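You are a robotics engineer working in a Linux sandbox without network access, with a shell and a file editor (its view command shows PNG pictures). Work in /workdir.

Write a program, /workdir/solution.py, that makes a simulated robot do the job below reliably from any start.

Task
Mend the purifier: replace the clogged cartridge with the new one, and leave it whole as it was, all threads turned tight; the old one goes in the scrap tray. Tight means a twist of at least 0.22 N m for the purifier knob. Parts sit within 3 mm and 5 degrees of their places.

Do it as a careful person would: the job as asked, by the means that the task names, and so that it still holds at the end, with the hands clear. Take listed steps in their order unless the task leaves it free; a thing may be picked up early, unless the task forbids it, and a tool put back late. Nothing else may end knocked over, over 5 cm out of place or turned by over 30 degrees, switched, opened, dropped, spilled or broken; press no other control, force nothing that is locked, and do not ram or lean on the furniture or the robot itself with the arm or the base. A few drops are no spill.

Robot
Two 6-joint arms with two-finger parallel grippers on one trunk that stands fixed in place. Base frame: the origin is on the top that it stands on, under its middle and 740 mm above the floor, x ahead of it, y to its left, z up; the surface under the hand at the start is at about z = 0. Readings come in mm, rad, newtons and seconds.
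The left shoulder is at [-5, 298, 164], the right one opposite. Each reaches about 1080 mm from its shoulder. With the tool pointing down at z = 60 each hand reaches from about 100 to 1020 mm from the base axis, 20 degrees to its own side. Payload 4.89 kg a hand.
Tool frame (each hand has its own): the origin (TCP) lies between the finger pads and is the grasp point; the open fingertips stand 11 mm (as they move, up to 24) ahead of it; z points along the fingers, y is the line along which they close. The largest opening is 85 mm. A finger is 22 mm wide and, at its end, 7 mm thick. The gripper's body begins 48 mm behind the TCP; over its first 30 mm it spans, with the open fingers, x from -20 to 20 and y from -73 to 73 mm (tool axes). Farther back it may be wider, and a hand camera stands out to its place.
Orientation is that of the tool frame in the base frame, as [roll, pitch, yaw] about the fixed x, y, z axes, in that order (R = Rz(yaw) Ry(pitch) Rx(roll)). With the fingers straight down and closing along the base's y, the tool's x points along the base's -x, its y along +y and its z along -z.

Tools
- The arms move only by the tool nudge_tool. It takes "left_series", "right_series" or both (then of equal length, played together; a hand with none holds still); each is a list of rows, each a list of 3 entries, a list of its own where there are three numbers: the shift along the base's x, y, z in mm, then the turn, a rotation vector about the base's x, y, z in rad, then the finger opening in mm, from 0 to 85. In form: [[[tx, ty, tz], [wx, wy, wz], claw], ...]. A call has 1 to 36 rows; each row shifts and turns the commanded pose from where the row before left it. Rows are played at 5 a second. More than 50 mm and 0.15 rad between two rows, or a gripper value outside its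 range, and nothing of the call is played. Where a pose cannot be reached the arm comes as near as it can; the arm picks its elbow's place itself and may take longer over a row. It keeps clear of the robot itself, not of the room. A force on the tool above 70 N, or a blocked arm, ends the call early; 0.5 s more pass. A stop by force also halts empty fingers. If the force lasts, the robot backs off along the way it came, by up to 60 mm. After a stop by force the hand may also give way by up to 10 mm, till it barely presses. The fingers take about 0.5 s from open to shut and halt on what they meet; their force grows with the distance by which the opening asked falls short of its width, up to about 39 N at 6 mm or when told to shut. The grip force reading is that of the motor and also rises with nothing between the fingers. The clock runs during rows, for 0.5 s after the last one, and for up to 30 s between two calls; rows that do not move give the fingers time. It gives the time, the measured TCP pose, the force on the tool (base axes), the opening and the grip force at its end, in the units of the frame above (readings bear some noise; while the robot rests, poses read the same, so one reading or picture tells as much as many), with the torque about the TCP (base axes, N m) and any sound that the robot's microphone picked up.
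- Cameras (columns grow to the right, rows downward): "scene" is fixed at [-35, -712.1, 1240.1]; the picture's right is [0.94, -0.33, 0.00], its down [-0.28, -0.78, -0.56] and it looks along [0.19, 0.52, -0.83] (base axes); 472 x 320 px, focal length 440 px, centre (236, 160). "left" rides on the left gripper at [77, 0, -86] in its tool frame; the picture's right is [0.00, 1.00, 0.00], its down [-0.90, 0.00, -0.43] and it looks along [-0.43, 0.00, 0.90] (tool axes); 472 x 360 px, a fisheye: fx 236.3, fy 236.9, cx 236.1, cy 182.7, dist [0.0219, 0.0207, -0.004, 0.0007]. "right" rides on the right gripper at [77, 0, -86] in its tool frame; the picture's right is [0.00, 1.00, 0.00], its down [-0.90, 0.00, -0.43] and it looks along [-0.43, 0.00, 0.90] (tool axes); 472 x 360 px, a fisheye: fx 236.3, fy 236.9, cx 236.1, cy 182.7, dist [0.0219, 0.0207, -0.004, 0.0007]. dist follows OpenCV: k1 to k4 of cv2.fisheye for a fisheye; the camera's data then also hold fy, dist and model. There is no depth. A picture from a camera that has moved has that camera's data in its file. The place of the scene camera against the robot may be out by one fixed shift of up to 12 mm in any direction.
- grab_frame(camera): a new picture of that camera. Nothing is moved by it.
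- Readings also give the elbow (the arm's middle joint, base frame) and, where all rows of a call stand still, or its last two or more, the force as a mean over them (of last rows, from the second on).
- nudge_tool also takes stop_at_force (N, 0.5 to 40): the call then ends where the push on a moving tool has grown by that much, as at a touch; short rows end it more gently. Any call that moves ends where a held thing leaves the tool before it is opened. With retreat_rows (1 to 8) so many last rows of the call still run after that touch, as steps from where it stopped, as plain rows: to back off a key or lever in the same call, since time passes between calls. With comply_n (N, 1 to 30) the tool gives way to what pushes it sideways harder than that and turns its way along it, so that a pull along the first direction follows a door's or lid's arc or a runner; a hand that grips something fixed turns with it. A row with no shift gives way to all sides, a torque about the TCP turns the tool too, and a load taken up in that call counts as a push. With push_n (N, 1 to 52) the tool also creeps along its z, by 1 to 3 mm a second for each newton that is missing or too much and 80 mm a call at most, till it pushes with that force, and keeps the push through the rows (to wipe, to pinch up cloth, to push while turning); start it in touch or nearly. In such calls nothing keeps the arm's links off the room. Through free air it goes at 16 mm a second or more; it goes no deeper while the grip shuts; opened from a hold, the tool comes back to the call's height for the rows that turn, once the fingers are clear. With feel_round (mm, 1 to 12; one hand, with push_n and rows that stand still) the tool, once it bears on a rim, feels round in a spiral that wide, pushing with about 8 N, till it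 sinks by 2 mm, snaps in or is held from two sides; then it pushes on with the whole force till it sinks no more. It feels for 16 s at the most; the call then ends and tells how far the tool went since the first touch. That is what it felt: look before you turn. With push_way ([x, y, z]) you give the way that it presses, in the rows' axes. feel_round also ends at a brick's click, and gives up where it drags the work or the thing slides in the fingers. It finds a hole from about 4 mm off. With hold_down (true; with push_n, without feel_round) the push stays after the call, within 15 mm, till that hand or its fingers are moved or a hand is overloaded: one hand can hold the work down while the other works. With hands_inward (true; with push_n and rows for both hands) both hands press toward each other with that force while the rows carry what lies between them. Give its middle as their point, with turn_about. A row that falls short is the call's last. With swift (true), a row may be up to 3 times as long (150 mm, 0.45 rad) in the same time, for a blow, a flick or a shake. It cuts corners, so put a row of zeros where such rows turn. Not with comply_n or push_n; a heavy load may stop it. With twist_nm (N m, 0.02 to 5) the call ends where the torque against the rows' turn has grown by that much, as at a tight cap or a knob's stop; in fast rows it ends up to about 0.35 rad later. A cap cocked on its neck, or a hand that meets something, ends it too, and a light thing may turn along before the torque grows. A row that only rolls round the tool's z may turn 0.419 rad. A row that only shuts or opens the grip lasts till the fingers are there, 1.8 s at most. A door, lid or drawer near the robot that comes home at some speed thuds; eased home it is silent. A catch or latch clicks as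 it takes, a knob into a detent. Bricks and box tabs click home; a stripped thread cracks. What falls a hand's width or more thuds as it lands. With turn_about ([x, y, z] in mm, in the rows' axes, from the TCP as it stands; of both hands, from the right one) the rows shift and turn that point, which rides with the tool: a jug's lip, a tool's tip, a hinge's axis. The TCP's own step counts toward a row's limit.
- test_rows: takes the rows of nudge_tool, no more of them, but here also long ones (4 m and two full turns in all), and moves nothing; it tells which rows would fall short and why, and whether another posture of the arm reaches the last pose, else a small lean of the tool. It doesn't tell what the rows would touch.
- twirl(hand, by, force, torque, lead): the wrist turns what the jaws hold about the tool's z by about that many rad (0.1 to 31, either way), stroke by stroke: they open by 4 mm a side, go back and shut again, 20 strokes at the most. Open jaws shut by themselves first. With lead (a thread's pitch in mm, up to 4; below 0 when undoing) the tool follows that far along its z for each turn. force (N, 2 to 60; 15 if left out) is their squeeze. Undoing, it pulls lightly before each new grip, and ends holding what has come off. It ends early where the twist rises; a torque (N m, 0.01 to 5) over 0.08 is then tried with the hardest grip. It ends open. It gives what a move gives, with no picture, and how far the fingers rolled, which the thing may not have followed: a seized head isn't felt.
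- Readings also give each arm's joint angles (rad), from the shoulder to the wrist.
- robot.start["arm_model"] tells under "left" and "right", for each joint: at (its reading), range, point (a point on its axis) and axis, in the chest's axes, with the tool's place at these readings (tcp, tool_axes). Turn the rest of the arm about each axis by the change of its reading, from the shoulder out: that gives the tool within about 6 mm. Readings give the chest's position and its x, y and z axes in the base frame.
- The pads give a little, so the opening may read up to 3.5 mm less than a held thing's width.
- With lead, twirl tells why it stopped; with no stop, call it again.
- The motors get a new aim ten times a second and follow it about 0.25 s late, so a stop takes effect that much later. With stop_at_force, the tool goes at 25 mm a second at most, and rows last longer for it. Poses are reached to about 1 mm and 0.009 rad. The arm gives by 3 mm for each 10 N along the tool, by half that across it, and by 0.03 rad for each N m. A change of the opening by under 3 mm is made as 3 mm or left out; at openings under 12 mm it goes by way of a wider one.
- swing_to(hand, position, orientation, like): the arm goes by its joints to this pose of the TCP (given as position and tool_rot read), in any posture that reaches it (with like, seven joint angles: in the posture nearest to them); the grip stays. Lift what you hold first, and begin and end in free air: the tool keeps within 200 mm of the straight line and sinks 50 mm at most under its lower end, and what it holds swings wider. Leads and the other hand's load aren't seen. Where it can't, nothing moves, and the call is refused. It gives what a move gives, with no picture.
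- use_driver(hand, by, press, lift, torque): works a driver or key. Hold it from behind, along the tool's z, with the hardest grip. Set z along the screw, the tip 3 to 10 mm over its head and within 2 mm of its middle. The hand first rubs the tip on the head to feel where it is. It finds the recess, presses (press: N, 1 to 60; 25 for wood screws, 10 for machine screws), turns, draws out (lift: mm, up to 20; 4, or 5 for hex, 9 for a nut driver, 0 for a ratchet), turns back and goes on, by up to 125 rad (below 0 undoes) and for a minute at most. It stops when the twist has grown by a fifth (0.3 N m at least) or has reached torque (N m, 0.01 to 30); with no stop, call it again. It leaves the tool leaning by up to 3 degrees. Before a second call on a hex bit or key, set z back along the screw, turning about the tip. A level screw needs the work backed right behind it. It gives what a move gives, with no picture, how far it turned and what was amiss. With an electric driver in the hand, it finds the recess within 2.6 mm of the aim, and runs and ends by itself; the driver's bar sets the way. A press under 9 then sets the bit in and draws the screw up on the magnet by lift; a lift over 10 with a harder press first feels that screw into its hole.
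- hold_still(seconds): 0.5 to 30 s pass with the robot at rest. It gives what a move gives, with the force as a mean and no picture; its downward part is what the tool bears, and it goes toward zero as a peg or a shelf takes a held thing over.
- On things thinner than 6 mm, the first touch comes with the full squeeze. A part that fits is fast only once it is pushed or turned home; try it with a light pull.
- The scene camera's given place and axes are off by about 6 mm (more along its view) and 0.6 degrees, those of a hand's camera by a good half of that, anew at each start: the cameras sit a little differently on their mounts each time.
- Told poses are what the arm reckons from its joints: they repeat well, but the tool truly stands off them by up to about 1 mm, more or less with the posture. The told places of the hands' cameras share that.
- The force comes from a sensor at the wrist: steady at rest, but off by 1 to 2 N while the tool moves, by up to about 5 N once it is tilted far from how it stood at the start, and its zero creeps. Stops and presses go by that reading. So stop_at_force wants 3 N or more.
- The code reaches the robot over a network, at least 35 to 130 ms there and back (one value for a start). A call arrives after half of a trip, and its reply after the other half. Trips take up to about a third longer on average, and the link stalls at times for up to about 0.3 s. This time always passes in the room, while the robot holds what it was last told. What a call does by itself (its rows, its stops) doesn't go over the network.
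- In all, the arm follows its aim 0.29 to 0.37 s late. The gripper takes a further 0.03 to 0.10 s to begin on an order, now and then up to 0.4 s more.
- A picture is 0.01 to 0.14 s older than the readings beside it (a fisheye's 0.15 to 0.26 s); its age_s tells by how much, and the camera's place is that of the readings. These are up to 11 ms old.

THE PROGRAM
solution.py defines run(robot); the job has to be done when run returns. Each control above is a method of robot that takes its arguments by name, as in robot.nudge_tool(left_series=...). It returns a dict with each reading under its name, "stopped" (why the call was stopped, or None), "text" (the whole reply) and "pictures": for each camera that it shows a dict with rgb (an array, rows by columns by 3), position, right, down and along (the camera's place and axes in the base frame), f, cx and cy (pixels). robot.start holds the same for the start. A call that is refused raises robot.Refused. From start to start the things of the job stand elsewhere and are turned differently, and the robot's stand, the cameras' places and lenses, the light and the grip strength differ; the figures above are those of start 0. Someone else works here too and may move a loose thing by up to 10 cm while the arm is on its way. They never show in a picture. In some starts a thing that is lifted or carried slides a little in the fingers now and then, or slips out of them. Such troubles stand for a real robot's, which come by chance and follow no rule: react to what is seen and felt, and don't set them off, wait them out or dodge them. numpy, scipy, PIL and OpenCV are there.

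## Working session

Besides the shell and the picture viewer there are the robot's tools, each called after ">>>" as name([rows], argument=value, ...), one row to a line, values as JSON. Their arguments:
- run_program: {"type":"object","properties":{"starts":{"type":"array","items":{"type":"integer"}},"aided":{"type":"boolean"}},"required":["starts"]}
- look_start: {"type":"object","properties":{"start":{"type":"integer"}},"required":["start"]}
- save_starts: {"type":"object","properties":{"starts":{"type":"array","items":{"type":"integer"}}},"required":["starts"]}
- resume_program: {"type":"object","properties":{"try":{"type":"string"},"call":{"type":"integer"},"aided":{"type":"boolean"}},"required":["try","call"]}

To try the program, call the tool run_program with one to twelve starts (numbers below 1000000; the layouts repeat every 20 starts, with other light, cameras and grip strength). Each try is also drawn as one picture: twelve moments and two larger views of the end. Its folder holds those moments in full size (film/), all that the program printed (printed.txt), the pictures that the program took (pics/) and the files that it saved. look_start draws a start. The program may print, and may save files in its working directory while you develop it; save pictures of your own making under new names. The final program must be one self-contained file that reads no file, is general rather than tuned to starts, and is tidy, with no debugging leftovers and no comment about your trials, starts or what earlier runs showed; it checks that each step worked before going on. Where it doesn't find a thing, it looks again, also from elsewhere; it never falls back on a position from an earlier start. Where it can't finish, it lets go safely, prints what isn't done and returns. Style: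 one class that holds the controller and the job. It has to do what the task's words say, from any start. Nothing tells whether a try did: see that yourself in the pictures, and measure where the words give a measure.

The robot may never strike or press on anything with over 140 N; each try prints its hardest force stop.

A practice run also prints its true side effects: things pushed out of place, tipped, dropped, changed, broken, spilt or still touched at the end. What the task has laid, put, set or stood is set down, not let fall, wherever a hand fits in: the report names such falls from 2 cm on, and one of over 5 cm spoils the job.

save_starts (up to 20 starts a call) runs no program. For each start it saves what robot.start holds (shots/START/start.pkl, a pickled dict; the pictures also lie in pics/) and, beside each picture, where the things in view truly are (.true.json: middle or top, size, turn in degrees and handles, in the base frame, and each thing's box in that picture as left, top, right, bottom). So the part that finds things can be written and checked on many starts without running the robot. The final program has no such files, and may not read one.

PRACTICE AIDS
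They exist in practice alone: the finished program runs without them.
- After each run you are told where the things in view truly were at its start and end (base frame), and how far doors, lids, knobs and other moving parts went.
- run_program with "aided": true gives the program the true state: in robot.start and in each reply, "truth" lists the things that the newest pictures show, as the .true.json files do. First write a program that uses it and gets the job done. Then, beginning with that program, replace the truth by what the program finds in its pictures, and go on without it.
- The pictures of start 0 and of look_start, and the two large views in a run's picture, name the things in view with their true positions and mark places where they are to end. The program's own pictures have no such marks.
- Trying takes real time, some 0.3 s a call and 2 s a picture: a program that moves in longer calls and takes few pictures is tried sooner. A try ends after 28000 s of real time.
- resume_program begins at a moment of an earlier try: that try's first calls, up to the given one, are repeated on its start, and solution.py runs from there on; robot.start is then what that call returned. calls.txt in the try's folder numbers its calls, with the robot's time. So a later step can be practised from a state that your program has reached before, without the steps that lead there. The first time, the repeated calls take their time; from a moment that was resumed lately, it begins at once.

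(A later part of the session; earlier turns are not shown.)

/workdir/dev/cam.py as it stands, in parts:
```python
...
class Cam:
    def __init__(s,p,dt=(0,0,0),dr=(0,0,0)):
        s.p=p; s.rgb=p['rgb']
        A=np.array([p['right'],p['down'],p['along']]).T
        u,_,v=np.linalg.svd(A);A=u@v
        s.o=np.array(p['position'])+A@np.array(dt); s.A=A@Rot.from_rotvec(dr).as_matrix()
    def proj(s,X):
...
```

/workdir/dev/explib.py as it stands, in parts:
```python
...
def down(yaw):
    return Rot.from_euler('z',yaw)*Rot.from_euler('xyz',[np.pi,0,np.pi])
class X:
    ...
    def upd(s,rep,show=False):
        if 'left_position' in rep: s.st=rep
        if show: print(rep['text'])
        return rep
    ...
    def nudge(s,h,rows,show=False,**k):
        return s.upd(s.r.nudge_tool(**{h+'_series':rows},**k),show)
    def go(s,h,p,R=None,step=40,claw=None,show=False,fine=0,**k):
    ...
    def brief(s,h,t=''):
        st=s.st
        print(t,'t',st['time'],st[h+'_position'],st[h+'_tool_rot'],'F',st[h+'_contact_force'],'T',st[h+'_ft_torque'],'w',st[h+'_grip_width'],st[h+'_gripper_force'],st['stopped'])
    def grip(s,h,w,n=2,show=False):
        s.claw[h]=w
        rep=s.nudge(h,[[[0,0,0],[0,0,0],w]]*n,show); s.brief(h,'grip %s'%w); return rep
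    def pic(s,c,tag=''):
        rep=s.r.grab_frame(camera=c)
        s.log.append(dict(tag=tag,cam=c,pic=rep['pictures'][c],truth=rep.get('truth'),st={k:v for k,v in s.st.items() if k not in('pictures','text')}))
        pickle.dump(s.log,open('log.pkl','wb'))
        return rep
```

```bash
cd /workdir
mkdir -p dev/src; cat > dev/src/a_head.py <<'EOF'
"""Replace the cartridge of a counter-top water purifier.

One hand undoes the knob, sets knob and housing aside, takes the clogged cartridge to the scrap
tray, fits the new one and closes the purifier again. The other arm waits folded away and only
helps with a part that lies beyond the working hand's reach. Everything is found with the hand
cameras, by fitting the outlines of the known shapes. Lengths are in mm, angles in rad.
"""
from types import SimpleNamespace as Record

import cv2
import numpy as np
from scipy.spatial.transform import Rotation

X, Y, Z = np.eye(3)
STILL = [0.0, 0.0, 0.0]

# The loose parts. A shape is a stack of circles (height over the part's middle, radius) in the
# part's colour; seat is the height of its foot in the purifier; hold is where the TCP takes it,
# over its middle.
CAPS = [[(41.5, 21), (47.5, 21)], [(-47.5, 21), (-41.5, 21)]]
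PARTS = {
    'knob': Record(radius=18, height=20, seat=132, hold=14, colour='dark',
                   shapes=[[(-10, 17.5), (2, 17.5), (10, 14.5)]]),
    'housing': Record(radius=29, height=108, seat=24, hold=38, colour='blue',
                      shapes=[[(-54, 29), (50, 29), (54, 26.5)]]),
    'clogged cartridge': Record(radius=21, height=95, seat=24, hold=40, colour='green', shapes=CAPS),
    'new cartridge': Record(radius=21, height=95, seat=24, hold=40, colour='green', shapes=CAPS),
}
KNOB, HOUSING, OLD, NEW = PARTS

WOOD = np.array([200.0, 170.0, 120.0])


class PurifierJob:
EOF
cat > dev/src/c_vision.py <<'EOF'
    # ------------------------------------------------------------------ cameras

    def make_view(self, hand, picture, position, rotation, opening):
        """A hand camera's picture with its colours evened out and the own fingers masked."""
        left, _, right = np.linalg.svd(np.column_stack([picture[k] for k in ('right', 'down', 'along')]))
        rgb = picture['rgb'].astype(np.float32)
        warm = (rgb[..., 0] > 1.12 * rgb[..., 2]) & (rgb[..., 1] > 0.68 * rgb[..., 0]) & (rgb[..., 0] > 50)
        if warm.mean() > 0.1:
            gain = WOOD / np.median(rgb[warm], axis=0)
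            rgb *= np.clip(gain, 0.85 * gain.mean(), 1.15 * gain.mean()).astype(np.float32)
        view = Record(hand=hand, lens=picture, origin=np.array(picture['position']), axes=left @ right, rgb=rgb)
        red, green, blue = cv2.split(cv2.GaussianBlur(rgb, (0, 0), 0.7))
        bright, dim = np.maximum(np.maximum(red, green), blue), np.minimum(np.minimum(red, green), blue)
        view.shade = {'blue': blue - red, 'green': np.minimum(green - red, green - blue), 'dark': -bright}
        view.mask = {
            'blue': (blue > 1.45 * red + 12) & (blue > 1.25 * green),
            'green': (green > 1.1 * red + 4) & (green > 1.15 * blue + 4),
            'dark': (bright < 105) & (bright - dim < 45),
            'red': (red > 2.1 * green + 10) & (red > 2.1 * blue + 10),
            'white': (dim > 110) & (blue > 0.8 * red) & (red > 0.8 * blue),
            'wood': (red > 80) & (green > 0.72 * red) & (green < 0.97 * red) & (blue < 0.78 * red) & (blue > 0.33 * red),
        }
        rows, columns = np.indices(rgb.shape[:2])
        blind = (np.hypot(columns - picture['cx'], rows - picture['cy']) > 258).astype(np.uint8)
        for box in self.hand_boxes(opening)[:-2]:
            pixels = self.project(view, position + self.box_points(box, 10) @ rotation.T)
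            cv2.fillConvexPoly(blind, cv2.convexHull(np.round(pixels).astype(np.int32)), 1)
        view.clear = cv2.dilate(blind, np.ones((7, 7), np.uint8)) == 0
        return view

    def camera(self, view, change=np.zeros(6)):
        """The camera's place and axes, with the correction of its mount."""
        mount = self.mount[view.hand] + change
        return view.origin + view.axes @ mount[:3], view.axes @ self.turn(mount[3:])

    @staticmethod
    def turn(vector):
        return cv2.Rodrigues(np.asarray(vector, float))[0]

    @staticmethod
    def distortion(lens, angle):
        return 1 + sum(k * angle ** (2 * i + 2) for i, k in enumerate(lens['dist']))

    def project(self, view, points, change=np.zeros(6)):
        origin, axes = self.camera(view, change)
        local, lens = (points - origin) @ axes, view.lens
        off = np.hypot(local[..., 0], local[..., 1]) + 1e-9
        angle = np.minimum(np.arctan2(off, local[..., 2]), 1.6)
        scale = angle * self.distortion(lens, angle) / off
        return local[..., :2] * scale[..., None] * [lens['f'], lens['fy']] + [lens['cx'], lens['cy']]

    def unproject(self, view, pixels, height):
        """Where the rays through these pixels meet a level plane."""
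        origin, axes = self.camera(view)
        lens = view.lens
        flat = (pixels - np.array([lens['cx'], lens['cy']])) / [lens['f'], lens['fy']]
        off = angle = np.linalg.norm(flat, axis=-1, keepdims=True) + 1e-9
        for _ in range(6):
            angle = off / self.distortion(lens, angle)
        rays = np.concatenate([flat / off * np.sin(angle), np.cos(angle)], axis=-1) @ axes.T
        return origin + rays * (height - origin[2]) / np.minimum(rays[..., 2:], -0.05)

    @staticmethod
    def sample(image, pixels):
        pixels = np.asarray(pixels, np.float32)
        grid = pixels.reshape(-1, 1, 2) if pixels.ndim == 2 else pixels
        values = cv2.remap(image.astype(np.float32, copy=False), grid, None, cv2.INTER_LINEAR)
        return values.reshape(pixels.shape[:-1] + image.shape[2:])

    # ------------------------------------------------------------------ outlines of the parts

    @staticmethod
    def across(axis):
        """Two unit vectors square to an axis and to each other."""
        first = np.cross(axis, Y if abs(axis[1]) < 0.8 else X)
        first /= np.linalg.norm(first)
        return first, np.cross(axis, first)

    @staticmethod
    def pierces(origin, points, middle, axis, radius, half):
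        """Whether the lines of sight to these points pass through a cylinder."""
        start, rays = origin - middle, points - origin
        rise = rays @ axis + 1e-9
        ends = np.sort((np.array([[-half], [half]]) - start @ axis) / rise, axis=0)
        first, last = np.maximum(ends[0], 0), np.minimum(ends[1], 1)
        start, rays = start - (start @ axis) * axis, rays - rise[:, None] * axis
        nearest = np.clip(-(rays @ start) / (np.sum(rays ** 2, axis=1) + 1e-9), first, last)
        return (first < last) & (np.linalg.norm(start + nearest[:, None] * rays, axis=1) < radius)

    def outline(self, view, name, pose):
        """The points of a part's outline in a view, their pixels and normals, and which are in sight."""
        part, origin = PARTS[name], self.camera(view)[0]
        angles = np.linspace(0, 2 * np.pi, 48, endpoint=False)[:, None]
        first, second = self.across(pose.axis)
        ring = np.cos(angles) * first + np.sin(angles) * second
        sight = (pose.middle - origin) / np.linalg.norm(pose.middle - origin)
        plane = np.array(self.across(sight)).T
        points, normals = [], []
        for shape in part.shapes:
            corners = np.vstack([pose.middle + height * pose.axis + radius * ring for height, radius in shape])
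            flat = (corners - origin) @ plane / np.maximum((corners - origin) @ sight, 1)[:, None]
            hull = corners[cv2.convexHull((1000 * flat).astype(np.float32), returnPoints=False)[:, 0]]
            loop = np.vstack([hull, hull[:1]])
            way = np.r_[0, np.cumsum(np.linalg.norm(np.diff(self.project(view, loop), axis=0), axis=1))]
            stops = np.linspace(0, way[-1], 72, endpoint=False)
            loop = np.column_stack([np.interp(stops, way, loop[:, i]) for i in range(3)])
            pixels = self.project(view, loop)
            normal = (np.roll(pixels, -1, axis=0) - np.roll(pixels, 1, axis=0))[:, ::-1] * [1, -1]
            normal *= np.sign(np.sum(normal * (pixels - pixels.mean(axis=0))))
            points.append(loop)
            normals.append(normal / (np.linalg.norm(normal, axis=1, keepdims=True) + 1e-9))
        points, normals = np.vstack(points), np.vstack(normals)
        pixels = self.project(view, points)
        seen = self.sample(view.clear, pixels) > 0.99
        seen &= ~self.pierces(origin, points, pose.middle, pose.axis, part.radius - 1.5, part.height / 2 - 6.5)
        own = seen.sum()
        for solid in self.screens(name):
            seen &= ~self.pierces(origin, points, *solid)
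        return Record(points=points[seen], pixels=pixels[seen], normals=normals[seen], share=seen.sum() / len(seen), own=own)

    def screens(self, name):
        """The cylinders that can hide a part: the other parts and the purifier's foot."""
        solids = [(pose.middle, pose.axis, PARTS[other].radius + 2, PARTS[other].height / 2 + 1)
                  for other, pose in self.poses.items()
                  if other != name and pose is not None and not (name == HOUSING and self.within(pose, HOUSING, other))]
        if self.centre is not None:
            solids += [(self.centre + 12 * Z, Z, 62, 11), (self.centre + 28 * Z, Z, 37, 9)]
        return solids

    def within(self, pose, name, other):
        return other in (OLD, NEW) and self.centre is not None and np.linalg.norm((pose.middle - self.centre)[:2]) < 10

    def edges(self, view, name, outline, reach):
        """How far out along each normal the part's colour ends in the picture, and whether it does."""
        colour = PARTS[name].colour
        steps = np.arange(-reach - 1.5, reach + 1.6, 0.5)
        lines = outline.pixels[:, None] + steps[:, None] * outline.normals[:, None]
        shade = self.sample(view.shade[colour], lines)
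        inside = self.sample(view.mask[colour], lines)
        fall = shade[:, :-4] - shade[:, 4:]
        backed = np.maximum(inside[:, :-4], inside[:, 1:-3]) > 0.3
        merit = np.where(backed, 1.0, 0.35) * fall * np.exp(-0.5 * (steps[2:-2] / reach) ** 2)
        best, index = np.clip(merit.argmax(axis=1), 1, fall.shape[1] - 2), np.arange(len(fall))
        before, peak, after = (fall[index, best + i] for i in (-1, 0, 1))
        fine = np.clip(0.25 * (after - before) / np.maximum(2 * peak - before - after, 1e-3), -0.5, 0.5)
        return steps[2:-2][best] + fine, peak > 9, backed[index, best]

    def agreement(self, view, name, pose, slack=1.5):
        """The share of the visible outline that the picture bears out, and the share that is visible."""
        outline = self.outline(view, name, pose)
        if len(outline.points) < 12:
            return 0.0, 0.0
        offset, found, backed = self.edges(view, name, outline, slack + 1.5)
        return np.mean((found & (np.abs(offset) < slack)) * np.where(backed, 1.0, 0.6)), outline.share

    def fit(self, views, name, pose, shifts, tilts=(), mount=(), reaches=(10, 6, 4, 2.5, 2.5)):
        """Fit a part's pose to the views. Each of shifts, tilts and mount lists the ways in which
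        the middle, the axis and the camera's mount are free, scaled to how far they may be off."""
        ways = np.array([np.r_[way, np.zeros(9)] for way in shifts] + [np.r_[STILL, way, np.zeros(6)] for way in tilts]
                        + [np.r_[np.zeros(6), way] for way in mount])
        total = np.zeros(len(ways))
        for reach in reaches:
            system, error = np.eye(len(ways)), -total
            for view in views:
                outline = self.outline(view, name, pose)
                if len(outline.points) < 12:
                    continue
                offset, found, _ = self.edges(view, name, outline, reach)
                slopes = []
                for way in 1e-3 * ways:
                    moved = outline.points + way[:3] + np.cross(way[3:6], outline.points - pose.middle)
                    slopes.append(1e3 * np.sum((self.project(view, moved, way[6:]) - outline.pixels) * outline.normals, axis=1))
                slopes = np.array(slopes)
                weight = found / (1 + (offset / (0.35 * reach)) ** 2)
                system += (slopes * weight) @ slopes.T
                error = error + (slopes * weight) @ offset
            step = np.linalg.solve(system, error)
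            total += step
            change = step @ ways
            pose = Record(middle=pose.middle + change[:3], axis=self.turn(change[3:6]) @ pose.axis)
            self.mount[views[0].hand] = self.mount[views[0].hand] + change[6:]
        return pose

    @staticmethod
    def hand_boxes(opening):
        """The gripper as boxes in the tool frame (low and high corner); body and camera come last."""
        half = opening / 2
        tip = np.sqrt(57 ** 2 - (half - 5) ** 2) - 32
        finger = [((-11, half, tip - 20), (11, half + 8, tip)),
                  ((-11, half, tip - 40), (11, half + 14, tip - 20)),
                  ((-18, half - 2, tip - 62), (18, half + 24, tip - 38)),
                  ((-19, min(half, 22), -60), (19, half + 31, tip - 52))]
        mirrored = [((low[0], -high[1], low[2]), (high[0], -low[1], high[2])) for low, high in finger]
        span = 63 + 0.12 * opening
        return finger + mirrored + [((-20, -span, -78), (20, span, -50)),
                                    ((-40, -48, -150), (40, 48, -78)), ((40, -16, -120), (98, 16, -83))]

    @staticmethod
    def box_points(box, spacing):
        sides = [np.linspace(low, high, int((high - low) / spacing) + 2) for low, high in zip(*box)]
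        points = np.stack(np.meshgrid(*sides), axis=-1).reshape(-1, 3)
        return points[np.sum((points == box[0]) | (points == box[1]), axis=1) >= 2]

EOF
cat > dev/off.py <<'EOF'
import sys,pickle,glob,numpy as np,cv2
from PIL import Image
np.set_printoptions(precision=2,suppress=True,linewidth=200)
src=''.join(open(f).read() for f in sorted(glob.glob('/workdir/dev/src/[a-y]_*.py')))
exec(compile(src,'src','exec'))
def blank():
    j=PurifierJob.__new__(PurifierJob); j.mount={'left':np.zeros(6),'right':np.zeros(6)}; j.poses={}; j.centre=None; j.leaflet=None; j.tray=None
    return j
def load(run): return pickle.load(open(glob.glob(f'/workdir/runs/{run}*/log.pkl')[0],'rb'))
def view(j,e):
    h=e['cam'];st=e['st']
    return j.make_view(h,e['pic'],np.array(st[h+'_position']),Rotation.from_euler('xyz',st[h+'_tool_rot']).as_matrix(),st[h+'_grip_width'])
def draw(j,v,items,s=2,crop=None):
    im=np.clip(v.rgb,0,255).astype(np.uint8); im=cv2.resize(im,None,fx=s,fy=s,interpolation=cv2.INTER_CUBIC)
    c=cv2.resize(v.clear.astype(np.uint8),None,fx=s,fy=s,interpolation=cv2.INTER_NEAREST)
    cs,_=cv2.findContours(c,cv2.RETR_LIST,cv2.CHAIN_APPROX_NONE); cv2.drawContours(im,cs,-1,(255,255,0),1)
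    for n,p in items:
        o=j.outline(v,n,p)
        for u in o.pixels: cv2.circle(im,tuple(np.round((u+.5)*s-.5).astype(int)),1,(255,0,255),-1)
    if crop: im=im[int(crop[1]*s):int(crop[3]*s),int(crop[0]*s):int(crop[2]*s)]
    return im
def sheet(ims,cols,out='/tmp/m.png'):
    H=max(i.shape[0] for i in ims);W=max(i.shape[1] for i in ims)
    M=np.zeros((H*((len(ims)+cols-1)//cols),W*cols,3),np.uint8)
    for k,i in enumerate(ims): M[k//cols*H:k//cols*H+i.shape[0],k%cols*W:k%cols*W+i.shape[1]]=i
    Image.fromarray(M).save(out)
EOF
cat > /tmp/a.py <<'EOF'
exec(open('/workdir/dev/off.py').read())
import time
A=load('002');B=load('003');C=load('004')
j=blank(); 
def get(L,tag,k=0): return [e for e in L if e['tag']==tag][k]
j.centre=np.array([235.,-80,0]); j.poses[KNOB]=Record(middle=j.centre+142*Z,axis=Z)
vs=[view(j,get(A,t)) for t in('hi','mid','low','low90')]+[view(j,get(A,'twirl',3))]
t=time.time()
p=j.fit(vs,HOUSING,Record(middle=j.centre+78*Z+[3,-2,0],axis=Z),[20*X,20*Y],mount=np.diag([4,4,4,.008,.008,.008]))
print(time.time()-t,p,j.mount['left'][:3],np.degrees(j.mount['left'][3:]),[j.agreement(v,HOUSING,p) for v in vs])
ims=[]
def T(e,n):
    return [t for t in e['truth'] if n in t['name']][0]
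for L,tag,k,n in [(A,'low',0,HOUSING),(A,'low',0,KNOB),(B,'knobtable',0,KNOB),(B,'knobheld',0,KNOB),(B,'rodtop',0,KNOB),(B,'htable',0,HOUSING),(B,'hlift',3,HOUSING),(B,'oldtop',0,OLD),(B,'clift',3,OLD),(B,'ctray',0,OLD),(C,'ntop',0,NEW),(C,'nover',0,NEW)]:
    e=get(L,tag,k);v=view(j,e)
    j.poses={m:Record(middle=np.array(t['centre']),axis=Z) for m in PARTS for t in e['truth'] if m in t['name']}
    p0=j.poses[n]
    p=j.fit([v],n,p0,[10*X,10*Y,10*Z],[.1*X,.1*Y] if n!=KNOB else [])
    o=j.outline(v,n,p);off,f,b=j.edges(v,n,o,3)
    p1=j.fit([v],n,p0,[10*X,10*Y])
    print(tag,n,p.middle-p0.middle,np.degrees(p.axis[:2]),'xy only',p1.middle-p0.middle,np.round(j.agreement(v,n,p),2),'rms',np.std(off[f]).round(2))
    ims.append(draw(j,v,[(n,p)],2,(130,100,350,330)))
sheet(ims,4)
EOF
python3 /tmp/a.py
```

```text
0.03475356101989746 namespace(middle=array([234.74, -81.12,  78.  ]), axis=array([0., 0., 1.])) [-3.1  -1.42  2.26] [-0.39  0.14  0.1 ] [(np.float64(0.9411764705882353), np.float64(0.7083333333333334)), (np.float64(0.7789473684210527), np.float64(0.5277777777777778)), (np.float64(0.8), np.float64(0.4861111111111111)), (np.float64(0.7555555555555556), np.float64(0.5)), (np.float64(0.5538461538461539), np.float64(0.3611111111111111))]
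low housing [ 0.67 -1.37 -0.13] [-1.32  0.28] xy only [ 0.13 -1.23  0.  ] [0.78 0.49] rms 0.95
low knob [-0.39 -1.25 -0.09] [0. 0.] xy only [-1.   -1.25  0.  ] [0.71 0.62] rms 1.27
knobtable knob [ 1.35 -1.62 -0.54] [0. 0.] xy only [ 1.13 -1.61  0.  ] [0.68 1.  ] rms 1.25
knobheld knob [ 5.58 -0.65 -6.23] [0. 0.] xy only [ 1.62 -0.73  0.  ] [0.79 0.67] rms 1.13
rodtop knob [ 4.91 -1.01 -4.93] [0. 0.] xy only [ 1.65 -1.29  0.  ] [0.78 0.68] rms 1.23
htable housing [-0.14 -1.12  0.07] [-0.22 -0.14] xy only [-0.11 -1.19  0.  ] [0.81 1.  ] rms 0.48
hlift housing [-0.59 -0.64  0.47] [-0.68 -0.51] xy only [-0.02 -0.36  0.  ] [0.69 0.5 ] rms 0.39
oldtop clogged cartridge [-0.78 -0.15 -1.85] [ 1.29 -1.27] xy only [-0.82 -1.08  0.  ] [1.  0.5] rms 0.3
clift clogged cartridge [-0.01  0.09 -0.68] [-0.81 -1.04] xy only [-1.27 -0.59  0.  ] [0.47 0.57] rms 0.45
ctray clogged cartridge [-0.33 -0.17 -2.78] [ 0.77 -0.07] xy only [-1.21 -0.23  0.  ] [0.81 0.78] rms 0.83
ntop new cartridge [-0.77 -0.24 -0.3 ] [-0.04 -0.22] xy only [-0.93 -0.37  0.  ] [0.8  0.78] rms 0.32
nover new cartridge [-1.98 -0.86  0.52] [-0.39 -0.59] xy only [-1.75 -0.93  0.  ] [0.84 0.56] rms 0.34
```

View /tmp/m.png

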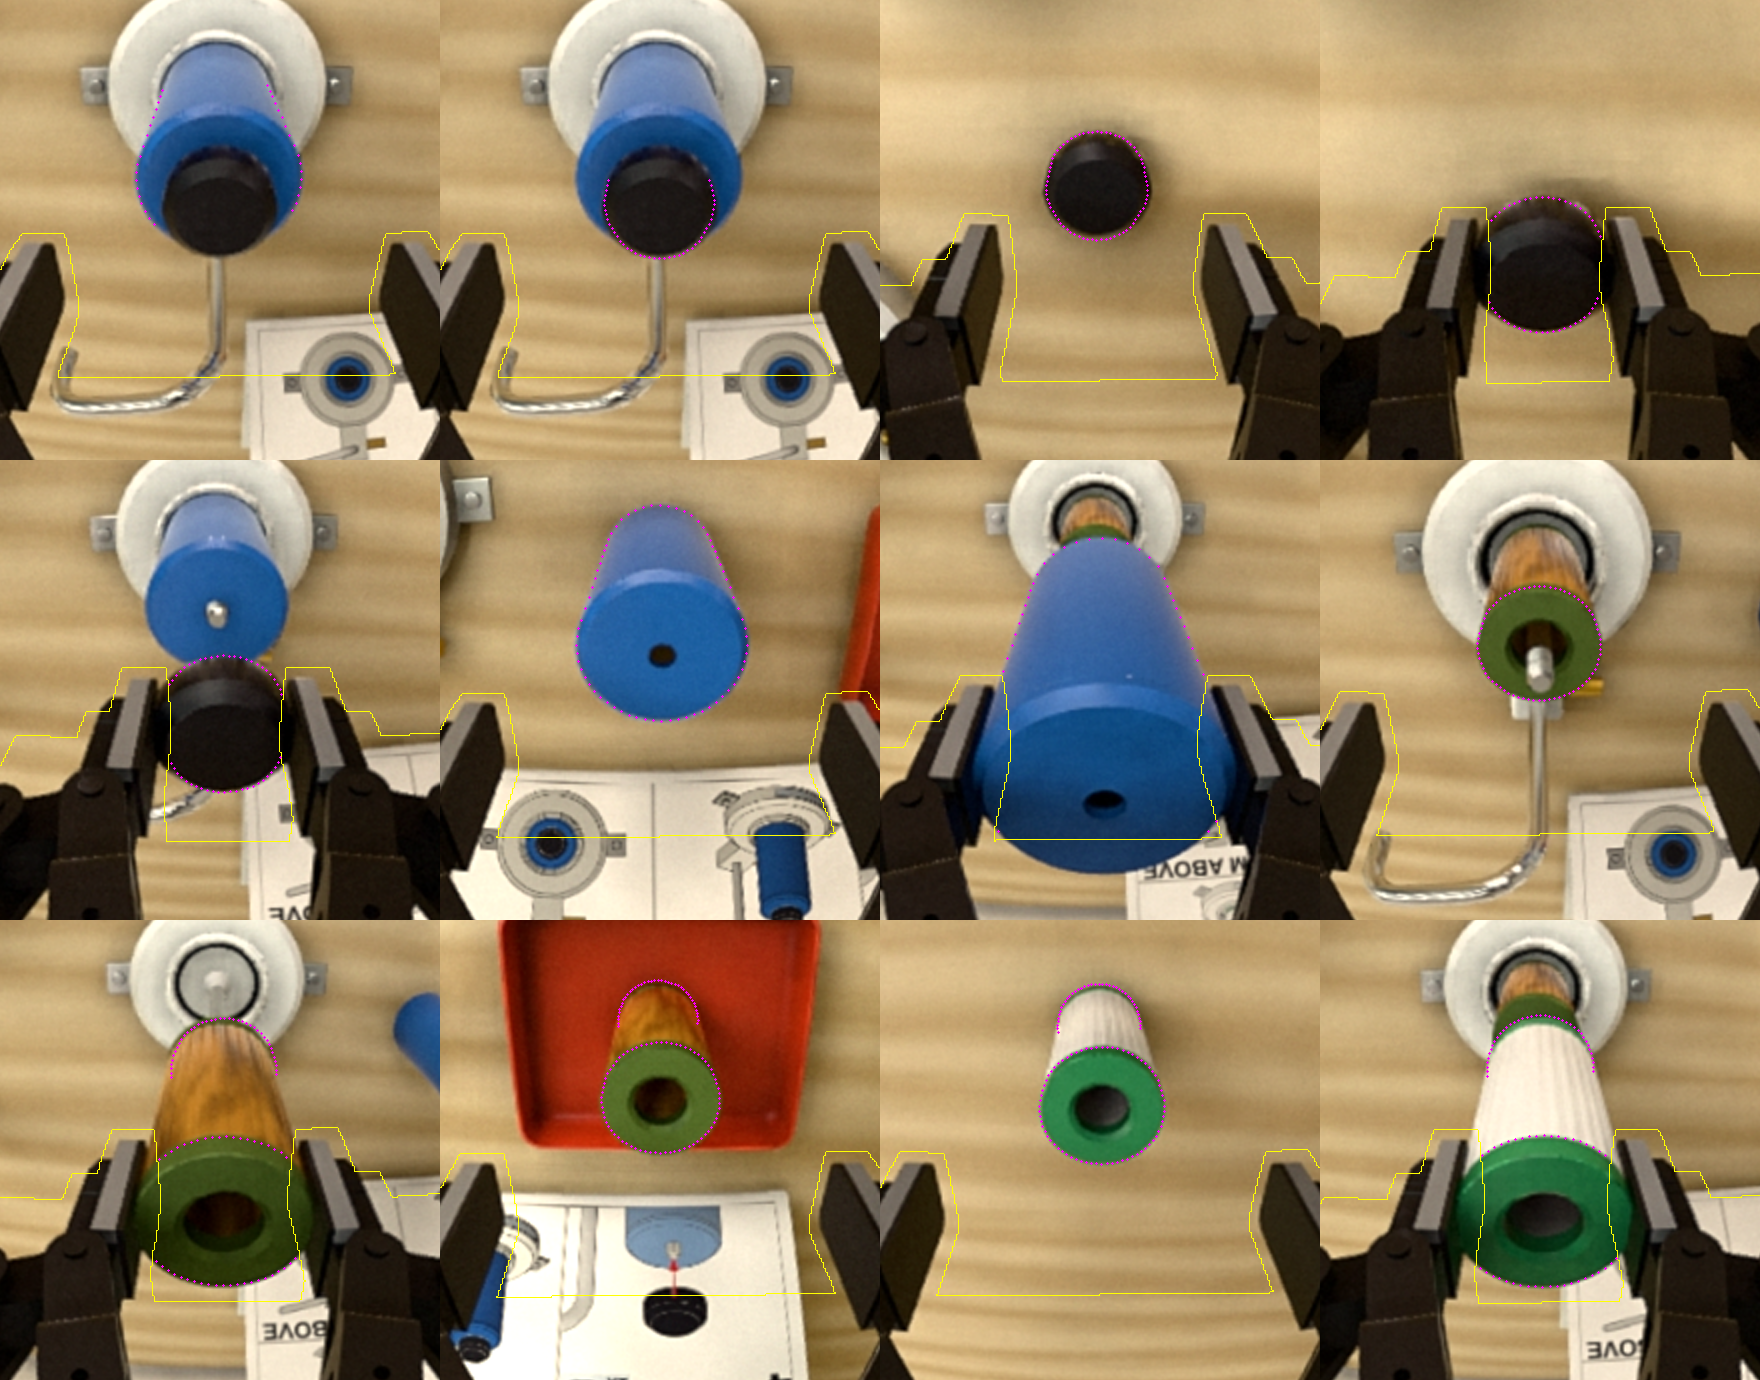

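```bash
cd /workdir; python3 - <<'EOF'
import re
f='dev/src/c_vision.py';s=open(f).read()
s=s.replace("((-20, -span, -78), (20, span, -50)),\n                                    ((-40, -48, -150), (40, 48, -78))","((-20, -span, -78), (20, span, -62)),\n                                    ((-40, -48, -150), (40, 48, -72))")
s=s.replace("((-19, min(half, 22), -60), (19, half + 31, tip - 52))]","((-19, min(half, 22), -64), (19, half + 31, min(tip - 52, -44)))]")
s=s.replace("cv2.dilate(blind, np.ones((7, 7), np.uint8))","cv2.dilate(blind, np.ones((5, 5), np.uint8))")
open(f,'w').write(s)
EOF
cat > /tmp/a.py <<'EOF'
exec(open('/workdir/dev/off.py').read())
from scipy.optimize import minimize
A=load('002');B=load('003');C=load('004');D=load('005')
j=blank(); 
def get(L,tag,k=0): return [e for e in L if e['tag']==tag][k]
j.centre=np.array([235.,-80,0])
def setposes(e): j.poses={m:Record(middle=np.array(t['centre']),axis=Z) for m in PARTS for t in e['truth'] if m in t['name']}
cal=[get(A,t) for t in('hi','mid','low','low90')]+[get(A,'twirl',k) for k in range(4)]+[get(B,'htop'),get(B,'rodtop')]
vs=[view(j,e) for e in cal]
def calib(vs):
    j.mount['left']=np.zeros(6); j.poses={KNOB:Record(middle=j.centre+142*Z,axis=Z)}
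    return j.fit(vs,HOUSING,Record(middle=j.centre+78*Z+[1,-1,0],axis=Z),[20*X,20*Y],mount=np.diag([4,4,4,.008,.008,.008]),reaches=(10,6,4,2.5,2.5,2.5))
def cost(n,data,free):
    c=[];d=[]
    for e,v in data:
        setposes(e); p=j.fit([v],n,j.poses[n],free,reaches=(4,2.5,2.5))
        o=j.outline(v,n,p);off,f,b=j.edges(v,n,o,3); c+=list(np.log1p((off[f]/.7)**2)); d.append(p.middle-j.poses[n].middle)
    return np.mean(c),np.array(d)
p=calib(vs);print(p.middle,j.mount['left'])
hd=[(e,view(j,e)) for e in cal[:4]+[get(B,t) for t in('htop','htable','hheld','hgrip','oldtop','rod','rod3','cdown')]+[get(B,'hlift',3)]]
kd=[(e,view(j,e)) for e in cal[:4]+[get(B,t) for t in('knobtable','knobheld','rodtop','htop','hgrip','oldtop')]+[get(C,'ktable'),get(C,'kover'),get(A,'atknob'),get(A,'gripknob')]]
cd=[(e,view(j,e)) for e in [get(C,t) for t in('ntop','ngrip','nover')]+[get(A,'low'),get(A,'mid'),get(A,'low90'),get(B,'hgrip')]]
def opt(n,data,mk,x0):
    def f(x):
        PARTS[n].shapes=mk(x); return cost(n,data,[3*X,3*Y,.4*Z])[0]
    r=minimize(f,x0,method='Powell',options=dict(maxfev=130,xtol=.05,ftol=1e-3),bounds=[(a-3,a+3) for a in x0]); print(n,f(x0),f(r.x),r.x); print(cost(n,data,[3*X,3*Y,.4*Z])[1].T)
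opt(HOUSING,hd,lambda x:[[(-54,x[0]),(x[1],x[0]),(54,x[2])]],[29,50,26.5])
p=calib(vs);print(p.middle,j.mount['left'])
opt(KNOB,kd,lambda x:[[(-10,x[0]),(x[1],x[2]),(10,x[3])]],[18,3,18,14.5])
opt(NEW,cd,lambda x:[[(x[0],x[1]),(47.5,x[2])],[(-47.5,x[2]),(-x[0],x[1])]],[41.5,21,21])
for sub in([0,1,2,3],[0,2,3,7],[2,3,7]):
    p=calib([vs[i] for i in sub]);print(p.middle,j.mount['left'][:3],np.degrees(j.mount['left'][3:]))
EOF
time python3 /tmp/a.py
```

```text
[234.82 -81.05  78.  ] [-3.16 -1.68  2.47 -0.01  0.    0.  ]
housing 0.4127939154390278 0.34286558541712997 [28.75 50.69 25.77]
[[-0.32 -0.26 -0.49 -0.26 -0.45 -0.4  -0.53 -0.55  0.36  0.18 -0.33 -0.75 -0.45]
 [-1.27 -0.76 -1.23 -0.55 -1.04 -1.18 -0.45 -0.97  0.77  0.7   0.69 -2.07 -0.46]
 [-0.07 -0.02 -0.03  0.21  0.06  0.03 -0.24  0.02  0.1   0.1  -0.18 -0.17  0.32]]
[234.83 -81.07  78.  ] [-3.24 -0.89  3.25 -0.01  0.    0.  ]
knob 0.9330979285518567 0.3331546078552952 [16.14  3.86 18.16 12.43]
[[-0.26  0.53 -0.41 -0.21  0.08  0.89  1.14  0.03 -0.47 -0.14  0.17  0.77  0.36  0.82]
 [-1.06 -0.71 -1.24 -1.32 -1.57 -0.52 -1.18 -0.52 -0.05 -0.6  -1.59 -1.46 -1.22 -1.04]
 [-0.02  0.05  0.09  0.08  0.03  0.01  0.25 -0.07 -0.05 -0.08  0.11 -0.1   0.5   0.1 ]]
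new cartridge 0.3672444039589952 0.23831055934842424 [40.5  19.44 20.67]
[[-0.83 -0.86 -1.5  -1.12 -0.8   0.87 -0.42]
 [-0.35 -0.87 -0.82  1.43  1.62 -2.61  0.3 ]
 [ 0.31 -0.58  0.07 -0.41 -0.12  0.07 -0.73]]
[234.8  -80.99  78.  ] [-3.06 -0.92  2.97] [-0.31  0.16  0.12]
[234.75 -81.21  78.  ] [-3.15 -0.57  3.16] [-0.24  0.17  0.12]
[234.75 -81.19  78.  ] [-3.15 -0.25  3.32] [-0.1   0.17  0.13]
real	0m18.080s
user	0m17.473s
sys	0m0.411s
```

```bash
cd /workdir; python3 - <<'EOF'
f='dev/src/a_head.py';s=open(f).read()
s=s.replace("CAPS = [[(41.5, 21), (47.5, 21)], [(-47.5, 21), (-41.5, 21)]]","CAPS = [[(41, 20.2), (47.5, 20.7)], [(-47.5, 20.7), (-41, 20.2)]]")
s=s.replace("[(-10, 17.5), (2, 17.5), (10, 14.5)]","[(-10, 16.3), (3.7, 18.2), (10, 12.6)]")
s=s.replace("[(-54, 29), (50, 29), (54, 26.5)]","[(-54, 28.8), (50.7, 28.8), (54, 25.9)]")
open(f,'w').write(s)
EOF
cat dev/explib.py > solution.py; cat >> solution.py <<'EOF'
def run(robot):
    x=X(robot)
    P=np.array([234.8,-80.8,0])
    h='left'; x.claw[h]=0
    def tr(rep):
        for t in rep['truth']:
            if 'knob' in t['name']: print('    ',t['name'],t['centre'],t['yaw'],t['tilt'])
    def extra(rep): print('   ',rep['text'].split('1.0]]')[-1].replace('\n',' | '))
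    x.go(h,P+[0,0,172],down(1.2),fine=1)
    x.go(h,P+[0,0,155],down(1.2),step=2,stop_at_force=4)
    rep=x.nudge(h,[[[0,0,0],[0,0,-0.25],0]]*16,push_n=5,twist_nm=0.2);x.brief(h,'turn');extra(rep)
    for i in range(4):
        rep=x.upd(robot.twirl(hand=h,by=31,force=30,lead=1.25,torque=0.3));x.brief(h,'twirl');extra(rep);tr(x.pic(h,'tw'))
        if rep['stopped']: break
    x.go(h,P+[0,0,155],down(1.2),fine=1)
    x.grip(h,0,4);tr(x.pic(h,'tw'))
    for i in range(45):
        rep=x.nudge(h,[[[0,0,0],[0,0,-0.03 if i<25 else -0.1],0]]+[[[0,0,0],[0,0,0],0]]*2);print(i,rep['left_tool_rot'][2],rep['left_ft_torque'],rep['left_contact_force'],rep['left_grip_width'],rep['text'].split('1.0]]')[-1].replace('\n',' | '))
        if i%4==3: tr(x.pic(h,'tw'))
    x.grip(h,60);x.go(h,P+[0,0,200])
EOF
```

```text
(no output)
```

>>> resume_program(try="002_start2", call=29, aided=true)

```text
start 2: the program ran to its end; ended at 456 s after 72 calls; force stops 0; side effects: none; picture: runs/007_start2/film.png
truly, at the start (base frame, mm): new cartridge middle [337.0, -324.0, 48.0], turned -69.0 degrees; purifier housing middle [235.0, -80.0, 78.0], turned -90.0 degrees; purifier knob middle [235.0, -80.0, 142.0], turned -90.0 degrees; scrap tray top [299.0, 278.0, 4.0], turned 90.0 degrees; purifier leaflet middle [514.0, 156.0, 133.0], turned -89.0 degrees; scrap tray middle [299.0, 278.0, 15.0], turned -90.0 degrees
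truly, at the end (base frame, mm): new cartridge middle [337.0, -324.0, 48.0], turned -69.0 degrees; purifier housing middle [235.0, -80.0, 78.0], turned -90.0 degrees; purifier knob middle [235.0, -80.0, 142.0], turned -61.0 degrees; scrap tray top [299.0, 278.0, 4.0], turned 90.0 degrees; purifier leaflet middle [514.0, 156.0, 133.0], turned -89.0 degrees; scrap tray middle [299.0, 278.0, 15.0], turned -90.0 degrees
0.946 [0.01, -0.04, 0.42] [46.0, 38.2, 1.6] 38.0 
15 -0.949 [0.12, -0.11, 0.35] [47.7, 38.5, 0.4] 38.7 
     purifier knob [235.0, -80.0, 142.0] -61.0 0
16 -0.953 [-0.36, 0.64, 0.05] [7.1, 7.4, 2.0] 36.4  | stopped in row 3 (left hand): the held thing left the tool; the commanded pose is now the measured one
17 -0.951 [-0.12, 0.25, 0.1] [9.3, 8.6, 1.5] 36.4 
18 -0.951 [-0.26, 0.34, 0.23] [12.6, 9.1, 1.2] 36.4 
19 -0.951 [-0.19, 0.3, 0.05] [15.7, 12.3, 1.1] 36.4 
     purifier knob [235.0, -80.0, 142.0] -61.0 0
20 -0.953 [-0.28, 0.56, 0.23] [18.8, 16.3, 2.4] 36.4 
21 -0.953 [-0.29, 0.56, 0.23] [21.8, 16.7, 3.9] 36.4 
22 -0.956 [-0.33, 0.44, 0.45] [24.1, 20.2, 4.5] 36.4 
23 -0.96 [-0.31, 0.42, 0.44] [27.2, 19.9, 4.1] 36.4 
     purifier knob [235.0, -80.0, 142.0] -61.0 0
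24 -0.962 [-0.25, 0.42, 0.46] [30.9, 23.2, 4.6] 36.4 
25 -0.963 [-0.22, 0.44, 0.36] [34.6, 22.9, 3.6] 36.4 
26 -0.967 [-0.19, 0.29, 0.44] [37.4, 27.2, 4.8] 36.8 
27 -0.972 [-0.18, 0.31, 0.51] [40.5, 30.3, 5.3] 36.8 
     purifier knob [235.0, -80.0, 142.0] -61.0 0
28 -0.974 [-0.13, 0.26, 0.46] [43.4, 30.2, 4.9] 36.8 
29 -0.981 [-0.12, 0.17, 0.5] [49.1, 33.2, 5.4] 36.4 
30 -0.983 [0.03, -0.05, 0.46] [50.3, 36.2, 6.9] 37.6 
31 -0.991 [0.1, -0.19, 0.4] [50.7, 36.0, 5.1] 38.7 
     purifier knob [235.0, -80.0, 142.0] -61.0 0
32 -0.997 [-0.21, 0.29, 0.11] [5.2, 6.2, 2.9] 36.8  | stopped in row 2 (left hand): the held thing left the tool; the commanded pose is now the measured one
33 -0.997 [-0.1, 0.29, -0.17] [4.3, 4.7, 2.7] 36.8 
34 -0.997 [-0.26, 0.47, 0.05] [4.7, 5.3, 3.0] 36.8 
35 -0.997 [-0.14, 0.34, -0.04] [4.3, 4.7, 2.4] 36.8 
     purifier knob [235.0, -80.0, 142.0] -61.0 0
36 -0.997 [0.08, -0.03, -0.11] [3.7, 4.4, 2.8] 36.8 
37 -0.995 [-0.28, 0.32, 0.24] [4.3, 5.4, 2.8] 36.8 
38 -0.995 [-0.18, 0.46, -0.06] [4.5, 4.8, 3.0] 36.8 
39 -0.995 [-0.2, 0.29, 0.04] [4.1, 5.1, 2.9] 36.8 
     purifier knob [235.0, -80.0, 142.0] -61.0 0
40 -0.995 [0.04, -0.04, -0.05] [3.6, 4.5, 2.8] 36.8 
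41 -0.995 [-0.15, 0.38, -0.18] [4.5, 4.6, 2.7] 36.8 
42 -0.995 [-0.19, 0.36, -0.02] [4.3, 4.9, 3.0] 36.8 
43 -0.995 [0.09, -0.23, 0.11] [3.1, 4.4, 2.9] 36.8 
     purifier knob [235.0, -80.0, 142.0] -61.0 0
44 -0.995 [-0.12, 0.28, -0.17] [4.4, 4.8, 3.0] 36.8 
grip 60 t 453.9 [232.8, -81.1, 158.5] [-2.971, -0.01, -0.995] F [-0.8, 0.2, -1.4] T [0.01, -0.15, -0.03] w 60.5 0.1 None
go [234.8 -80.8 200. ] t 455.9 [232.9, -82.5, 198.7] [-2.962, -0.016, -0.986] F [-1.1, 0.5, -1.6] T [-0.03, -0.21, -0.03] w 60.5 0.1 None
```

```bash
cd /workdir; head -42 runs/007_start2/printed.txt | cut -c1-180
```

```text
go [234.8 -80.8 172. ] t 232.0 [234.8, -80.7, 171.3] [3.141, -0.002, -1.947] F [-0.2, 0.1, -1.1] T [-0.03, -0.05, 0.0] w 36.0 33.5 None
go [234.8 -80.8 155. ] t 234.0 [235.5, -80.2, 163.2] [3.141, -0.002, -1.947] F [0.0, 0.5, 0.0] T [-0.02, -0.09, 0.0] w 35.6 34.0 stopped in row 7 (left hand): the force on the tool
turn t 237.9 [235.5, -80.3, 162.5] [-3.14, -0.003, 0.344] F [-0.4, 5.2, 4.6] T [-0.03, 0.03, 0.05] w 35.6 34.1 None
    
twirl t 302.7 [235.4, -80.5, 159.9] [-3.138, -0.002, -0.525] F [-0.3, 0.3, -0.9] T [-0.05, -0.06, -0.01] w 53.6 0.1 None
     | fingers rolled: 16.581 | strokes: 6
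     purifier knob [235.0, -80.0, 145.0] -123.0 0
twirl t 367.2 [235.4, -80.4, 156.9] [-3.14, -0.01, -0.519] F [-0.4, -0.3, -1.2] T [0.07, -0.06, 0.01] w 53.6 0.1 None
     | fingers rolled: 15.708 | strokes: 6
     purifier knob [235.0, -80.0, 142.0] 57.0 0
twirl t 393.1 [235.5, -80.2, 156.8] [3.138, -0.003, 0.608] F [0.2, 0.2, -1.4] T [-0.02, 0.02, 0.03] w 53.6 0.1 the twist at the wrist rose to the torque asked for
     | fingers rolled: 1.623 | strokes: 3 | stopped: the twist at the wrist rose to the torque asked for
     purifier knob [235.0, -80.0, 142.0] -35.0 0
go [234.8 -80.8 155. ] t 397.2 [235.0, -80.0, 155.8] [-3.138, -0.002, -0.892] F [3.3, 4.6, -0.1] T [0.07, -0.17, 0.6] w 35.2 33.8 None
grip 0 t 398.7 [234.9, -80.0, 155.8] [-3.135, -0.002, -0.895] F [2.4, 3.3, -1.1] T [0.11, -0.38, 0.13] w 35.2 34.1 None
     purifier knob [235.0, -80.0, 142.0] -61.0 0
0 -0.899 [-0.01, -0.29, 0.27] [6.1, 7.0, -1.3] 35.2 
1 -0.901 [-0.12, 0.22, 0.36] [9.2, 11.2, -0.2] 35.6 
2 -0.904 [-0.23, 0.12, 0.3] [12.4, 11.4, -0.5] 35.6 
3 -0.908 [-0.04, -0.09, 0.47] [14.7, 15.2, 0.5] 35.6 
     purifier knob [235.0, -80.0, 142.0] -61.0 0
4 -0.908 [-0.03, -0.13, 0.39] [17.7, 18.9, 0.7] 35.6 
5 -0.911 [-0.22, 0.1, 0.42] [21.6, 19.4, 0.4] 35.6 
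6 -0.915 [-0.26, 0.36, 0.43] [25.2, 22.7, 0.7] 35.6 
7 -0.916 [-0.33, 0.31, 0.39] [28.2, 22.4, -0.2] 35.6 
     purifier knob [235.0, -80.0, 142.0] -61.0 0
8 -0.921 [-0.39, 0.19, 0.53] [30.6, 25.9, -0.3] 35.6 
9 -0.922 [-0.31, 0.25, 0.55] [33.6, 29.8, 0.1] 35.6 
10 -0.927 [-0.35, 0.24, 0.59] [36.4, 29.8, 0.3] 36.0 
11 -0.932 [-0.3, 0.18, 0.53] [40.3, 34.0, 0.5] 36.0 
     purifier knob [235.0, -80.0, 142.0] -61.0 0
12 -0.934 [-0.18, 0.15, 0.42] [43.1, 34.5, 3.1] 36.0 
13 -0.939 [-0.25, 0.31, 0.56] [47.3, 37.2, 2.4] 36.0 
14 -0.946 [0.01, -0.04, 0.42] [46.0, 38.2, 1.6] 38.0 
15 -0.949 [0.12, -0.11, 0.35] [47.7, 38.5, 0.4] 38.7 
     purifier knob [235.0, -80.0, 142.0] -61.0 0
16 -0.953 [-0.36, 0.64, 0.05] [7.1, 7.4, 2.0] 36.4  | stopped in row 3 (left hand): the held thing left the tool; the commanded pose is now the measured one
17 -0.951 [-0.12, 0.25, 0.1] [9.3, 8.6, 1.5] 36.4 
18 -0.951 [-0.26, 0.34, 0.23] [12.6, 9.1, 1.2] 36.4 
19 -0.951 [-0.19, 0.3, 0.05] [15.7, 12.3, 1.1] 36.4 
     purifier knob [235.0, -80.0, 142.0] -61.0 0
20 -0.953 [-0.28, 0.56, 0.23] [18.8, 16.3, 2.4] 36.4 
```

```bash
cd /workdir; grep -n twirl runs/007_start2/calls.txt | tail -2; cat dev/explib.py > solution.py; cat >> solution.py <<'EOF'
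def run(robot):
    x=X(robot)
    P=np.array([234.8,-80.6,0])
    h='left'; x.claw[h]=60
    def tr(rep):
        for t in rep['truth']:
            if 'knob' in t['name']: print('    ',t['name'],t['centre'],t['yaw'],t['tilt'])
    print(x.st['left_joint angles'])
    x.grip(h,60)
    x.go(h,P+[0,0,156],down(-1),fine=1);x.go(h,P+[0,0,156],down(0),fine=1)
    print(robot.hold_still(seconds=1)['left_ft_torque'])
    x.grip(h,0,4);tr(x.pic(h,'tw'))
    for i in range(40):
        rep=x.nudge(h,[[[0,0,0],[0,0,-0.01 if i<12 else -0.06],0]]+[[[0,0,0],[0,0,0],0]]*2);print(i,rep['left_tool_rot'][2],rep['left_ft_torque'],rep['left_contact_force'],rep['left_grip_width'],rep['text'].split('1.0]]')[-1].replace('\n',' | '))
        if i%4==3: tr(x.pic(h,'tw'))
    x.grip(h,60);x.go(h,P+[0,0,200])
EOF
```

```text
36:36 367.2 s twirl
38:38 393.1 s twirl
```

>>> resume_program(try="007_start2", call=38, aided=true)

```text
start 2: the program ran to its end; ended at 463 s after 60 calls; force stops 0; side effects: none; picture: runs/008_start2/film.png
truly, at the start (base frame, mm): new cartridge middle [337.0, -324.0, 48.0], turned -69.0 degrees; purifier housing middle [235.0, -80.0, 78.0], turned -90.0 degrees; purifier knob middle [235.0, -80.0, 142.0], turned -90.0 degrees; scrap tray top [299.0, 278.0, 4.0], turned 90.0 degrees; purifier leaflet middle [514.0, 156.0, 133.0], turned -89.0 degrees; scrap tray middle [299.0, 278.0, 15.0], turned -90.0 degrees
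truly, at the end (base frame, mm): new cartridge middle [337.0, -324.0, 48.0], turned -69.0 degrees; purifier housing middle [235.0, -80.0, 78.0], turned -90.0 degrees; purifier knob middle [235.0, -80.0, 142.0], turned -61.0 degrees; scrap tray top [299.0, 278.0, 4.0], turned 90.0 degrees; purifier leaflet middle [514.0, 156.0, 133.0], turned -89.0 degrees; scrap tray middle [299.0, 278.0, 15.0], turned -90.0 degrees
, -0.01] [0.2, 4.0, -0.5] 34.8 
6 3.074 [-0.03, -0.02, 0.11] [0.2, 3.5, -0.6] 34.8 
7 3.061 [-0.36, -0.08, -0.01] [-0.5, 5.5, -0.6] 34.8 
     purifier knob [235.0, -80.0, 142.0] -35.0 0
8 3.053 [0.35, 0.07, 0.0] [-0.5, 4.5, 1.1] 34.8 
9 3.044 [-0.11, -0.02, 0.08] [-2.9, 4.2, -0.6] 34.5 
10 3.034 [0.08, 0.09, 0.11] [-3.7, 6.1, 2.4] 34.5 
11 3.023 [-0.11, -0.1, 0.07] [-0.1, 4.0, -0.5] 34.5 
     purifier knob [235.0, -80.0, 142.0] -35.0 0
12 2.965 [0.09, 0.08, 0.15] [-0.6, 4.9, 0.4] 33.5 
13 2.909 [-0.16, -0.05, 0.38] [-1.2, 1.8, 0.2] 33.5 
14 2.85 [0.45, 0.0, 0.49] [-0.7, 3.5, 0.4] 33.5 
15 2.794 [0.34, -0.06, 0.53] [-1.1, 3.9, 0.4] 33.5 
     purifier knob [235.0, -80.0, 142.0] -43.0 0
16 2.739 [0.2, 0.06, 0.64] [-0.2, 4.2, 0.2] 33.5 
17 2.679 [0.48, -0.18, 0.61] [-0.9, 4.2, 1.1] 33.5 
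18 2.621 [-0.25, -0.02, 0.52] [-0.2, 3.8, -0.9] 33.5 
19 2.56 [-0.42, 0.23, 0.51] [-0.1, 5.1, -1.2] 33.5 
     purifier knob [235.0, -80.0, 142.0] -54.0 0
20 2.499 [0.02, 0.29, 0.64] [0.2, 3.5, -1.2] 33.5 
21 2.44 [0.13, -0.23, 0.76] [0.3, 3.4, -1.0] 34.5 
22 2.375 [0.1, -0.19, 0.67] [-0.4, 5.3, -0.9] 34.8 
23 2.316 [-0.05, -0.1, 0.43] [1.5, 2.4, -0.6] 35.2 
     purifier knob [235.0, -80.0, 142.0] -58.0 0
24 2.255 [0.01, -0.08, 0.61] [2.1, 3.7, -1.1] 35.6 
25 2.194 [-0.04, -0.21, 0.38] [1.2, 3.2, -0.8] 35.6 
26 2.131 [0.09, -0.1, 0.45] [0.5, 5.1, -1.4] 36.0 
27 2.068 [-0.02, -0.15, 0.25] [1.1, 1.7, -1.4] 35.6 
     purifier knob [235.0, -80.0, 142.0] -58.0 0
28 2.011 [0.16, -0.25, 0.21] [-0.1, 0.0, -0.4] 35.6 
29 1.943 [0.2, -0.29, 0.16] [-0.6, -0.2, -0.7] 35.2 
30 1.875 [0.17, -0.25, 0.08] [-0.2, 0.6, -0.5] 34.8 
31 1.822 [0.01, -0.06, 0.17] [-0.1, 0.8, -1.1] 34.5 
     purifier knob [235.0, -80.0, 142.0] -58.0 0
32 1.761 [-0.21, -0.05, -0.15] [-0.1, -1.0, -1.2] 33.5 
33 1.722 [0.06, -0.08, 0.72] [0.4, -1.4, -0.8] 33.5 
34 1.662 [-0.07, 0.2, 0.81] [1.0, -2.0, -0.7] 34.1 
35 1.597 [0.14, 0.31, 0.72] [1.3, -1.2, -0.9] 34.5 
     purifier knob [235.0, -80.0, 142.0] -60.0 0
36 1.54 [-0.06, -0.21, 0.52] [-1.1, 0.9, -1.0] 34.8 
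37 1.476 [-0.06, -0.37, 0.51] [-1.6, 0.6, -1.4] 35.2 
38 1.416 [-0.13, -0.18, 0.55] [0.1, 0.0, -1.2] 35.6 
39 1.353 [-0.03, 0.0, 0.53] [0.8, -1.2, -1.2] 36.0 
     purifier knob [235.0, -80.0, 142.0] -61.0 0
grip 60 t 461.9 [235.4, -80.4, 156.3] [3.14, -0.002, 1.338] F [0.0, 0.2, -1.2] T [-0.02, -0.02, 0.01] w 60.5 0.1 None
go [234.8 -80.6 200. ] t 463.1 [234.4, -81.0, 200.7] [3.138, 0.0, 1.338] F [-0.1, -0.2, -0.9] T [0.02, -0.05, 0.01] w 60.5 0.1 None
```

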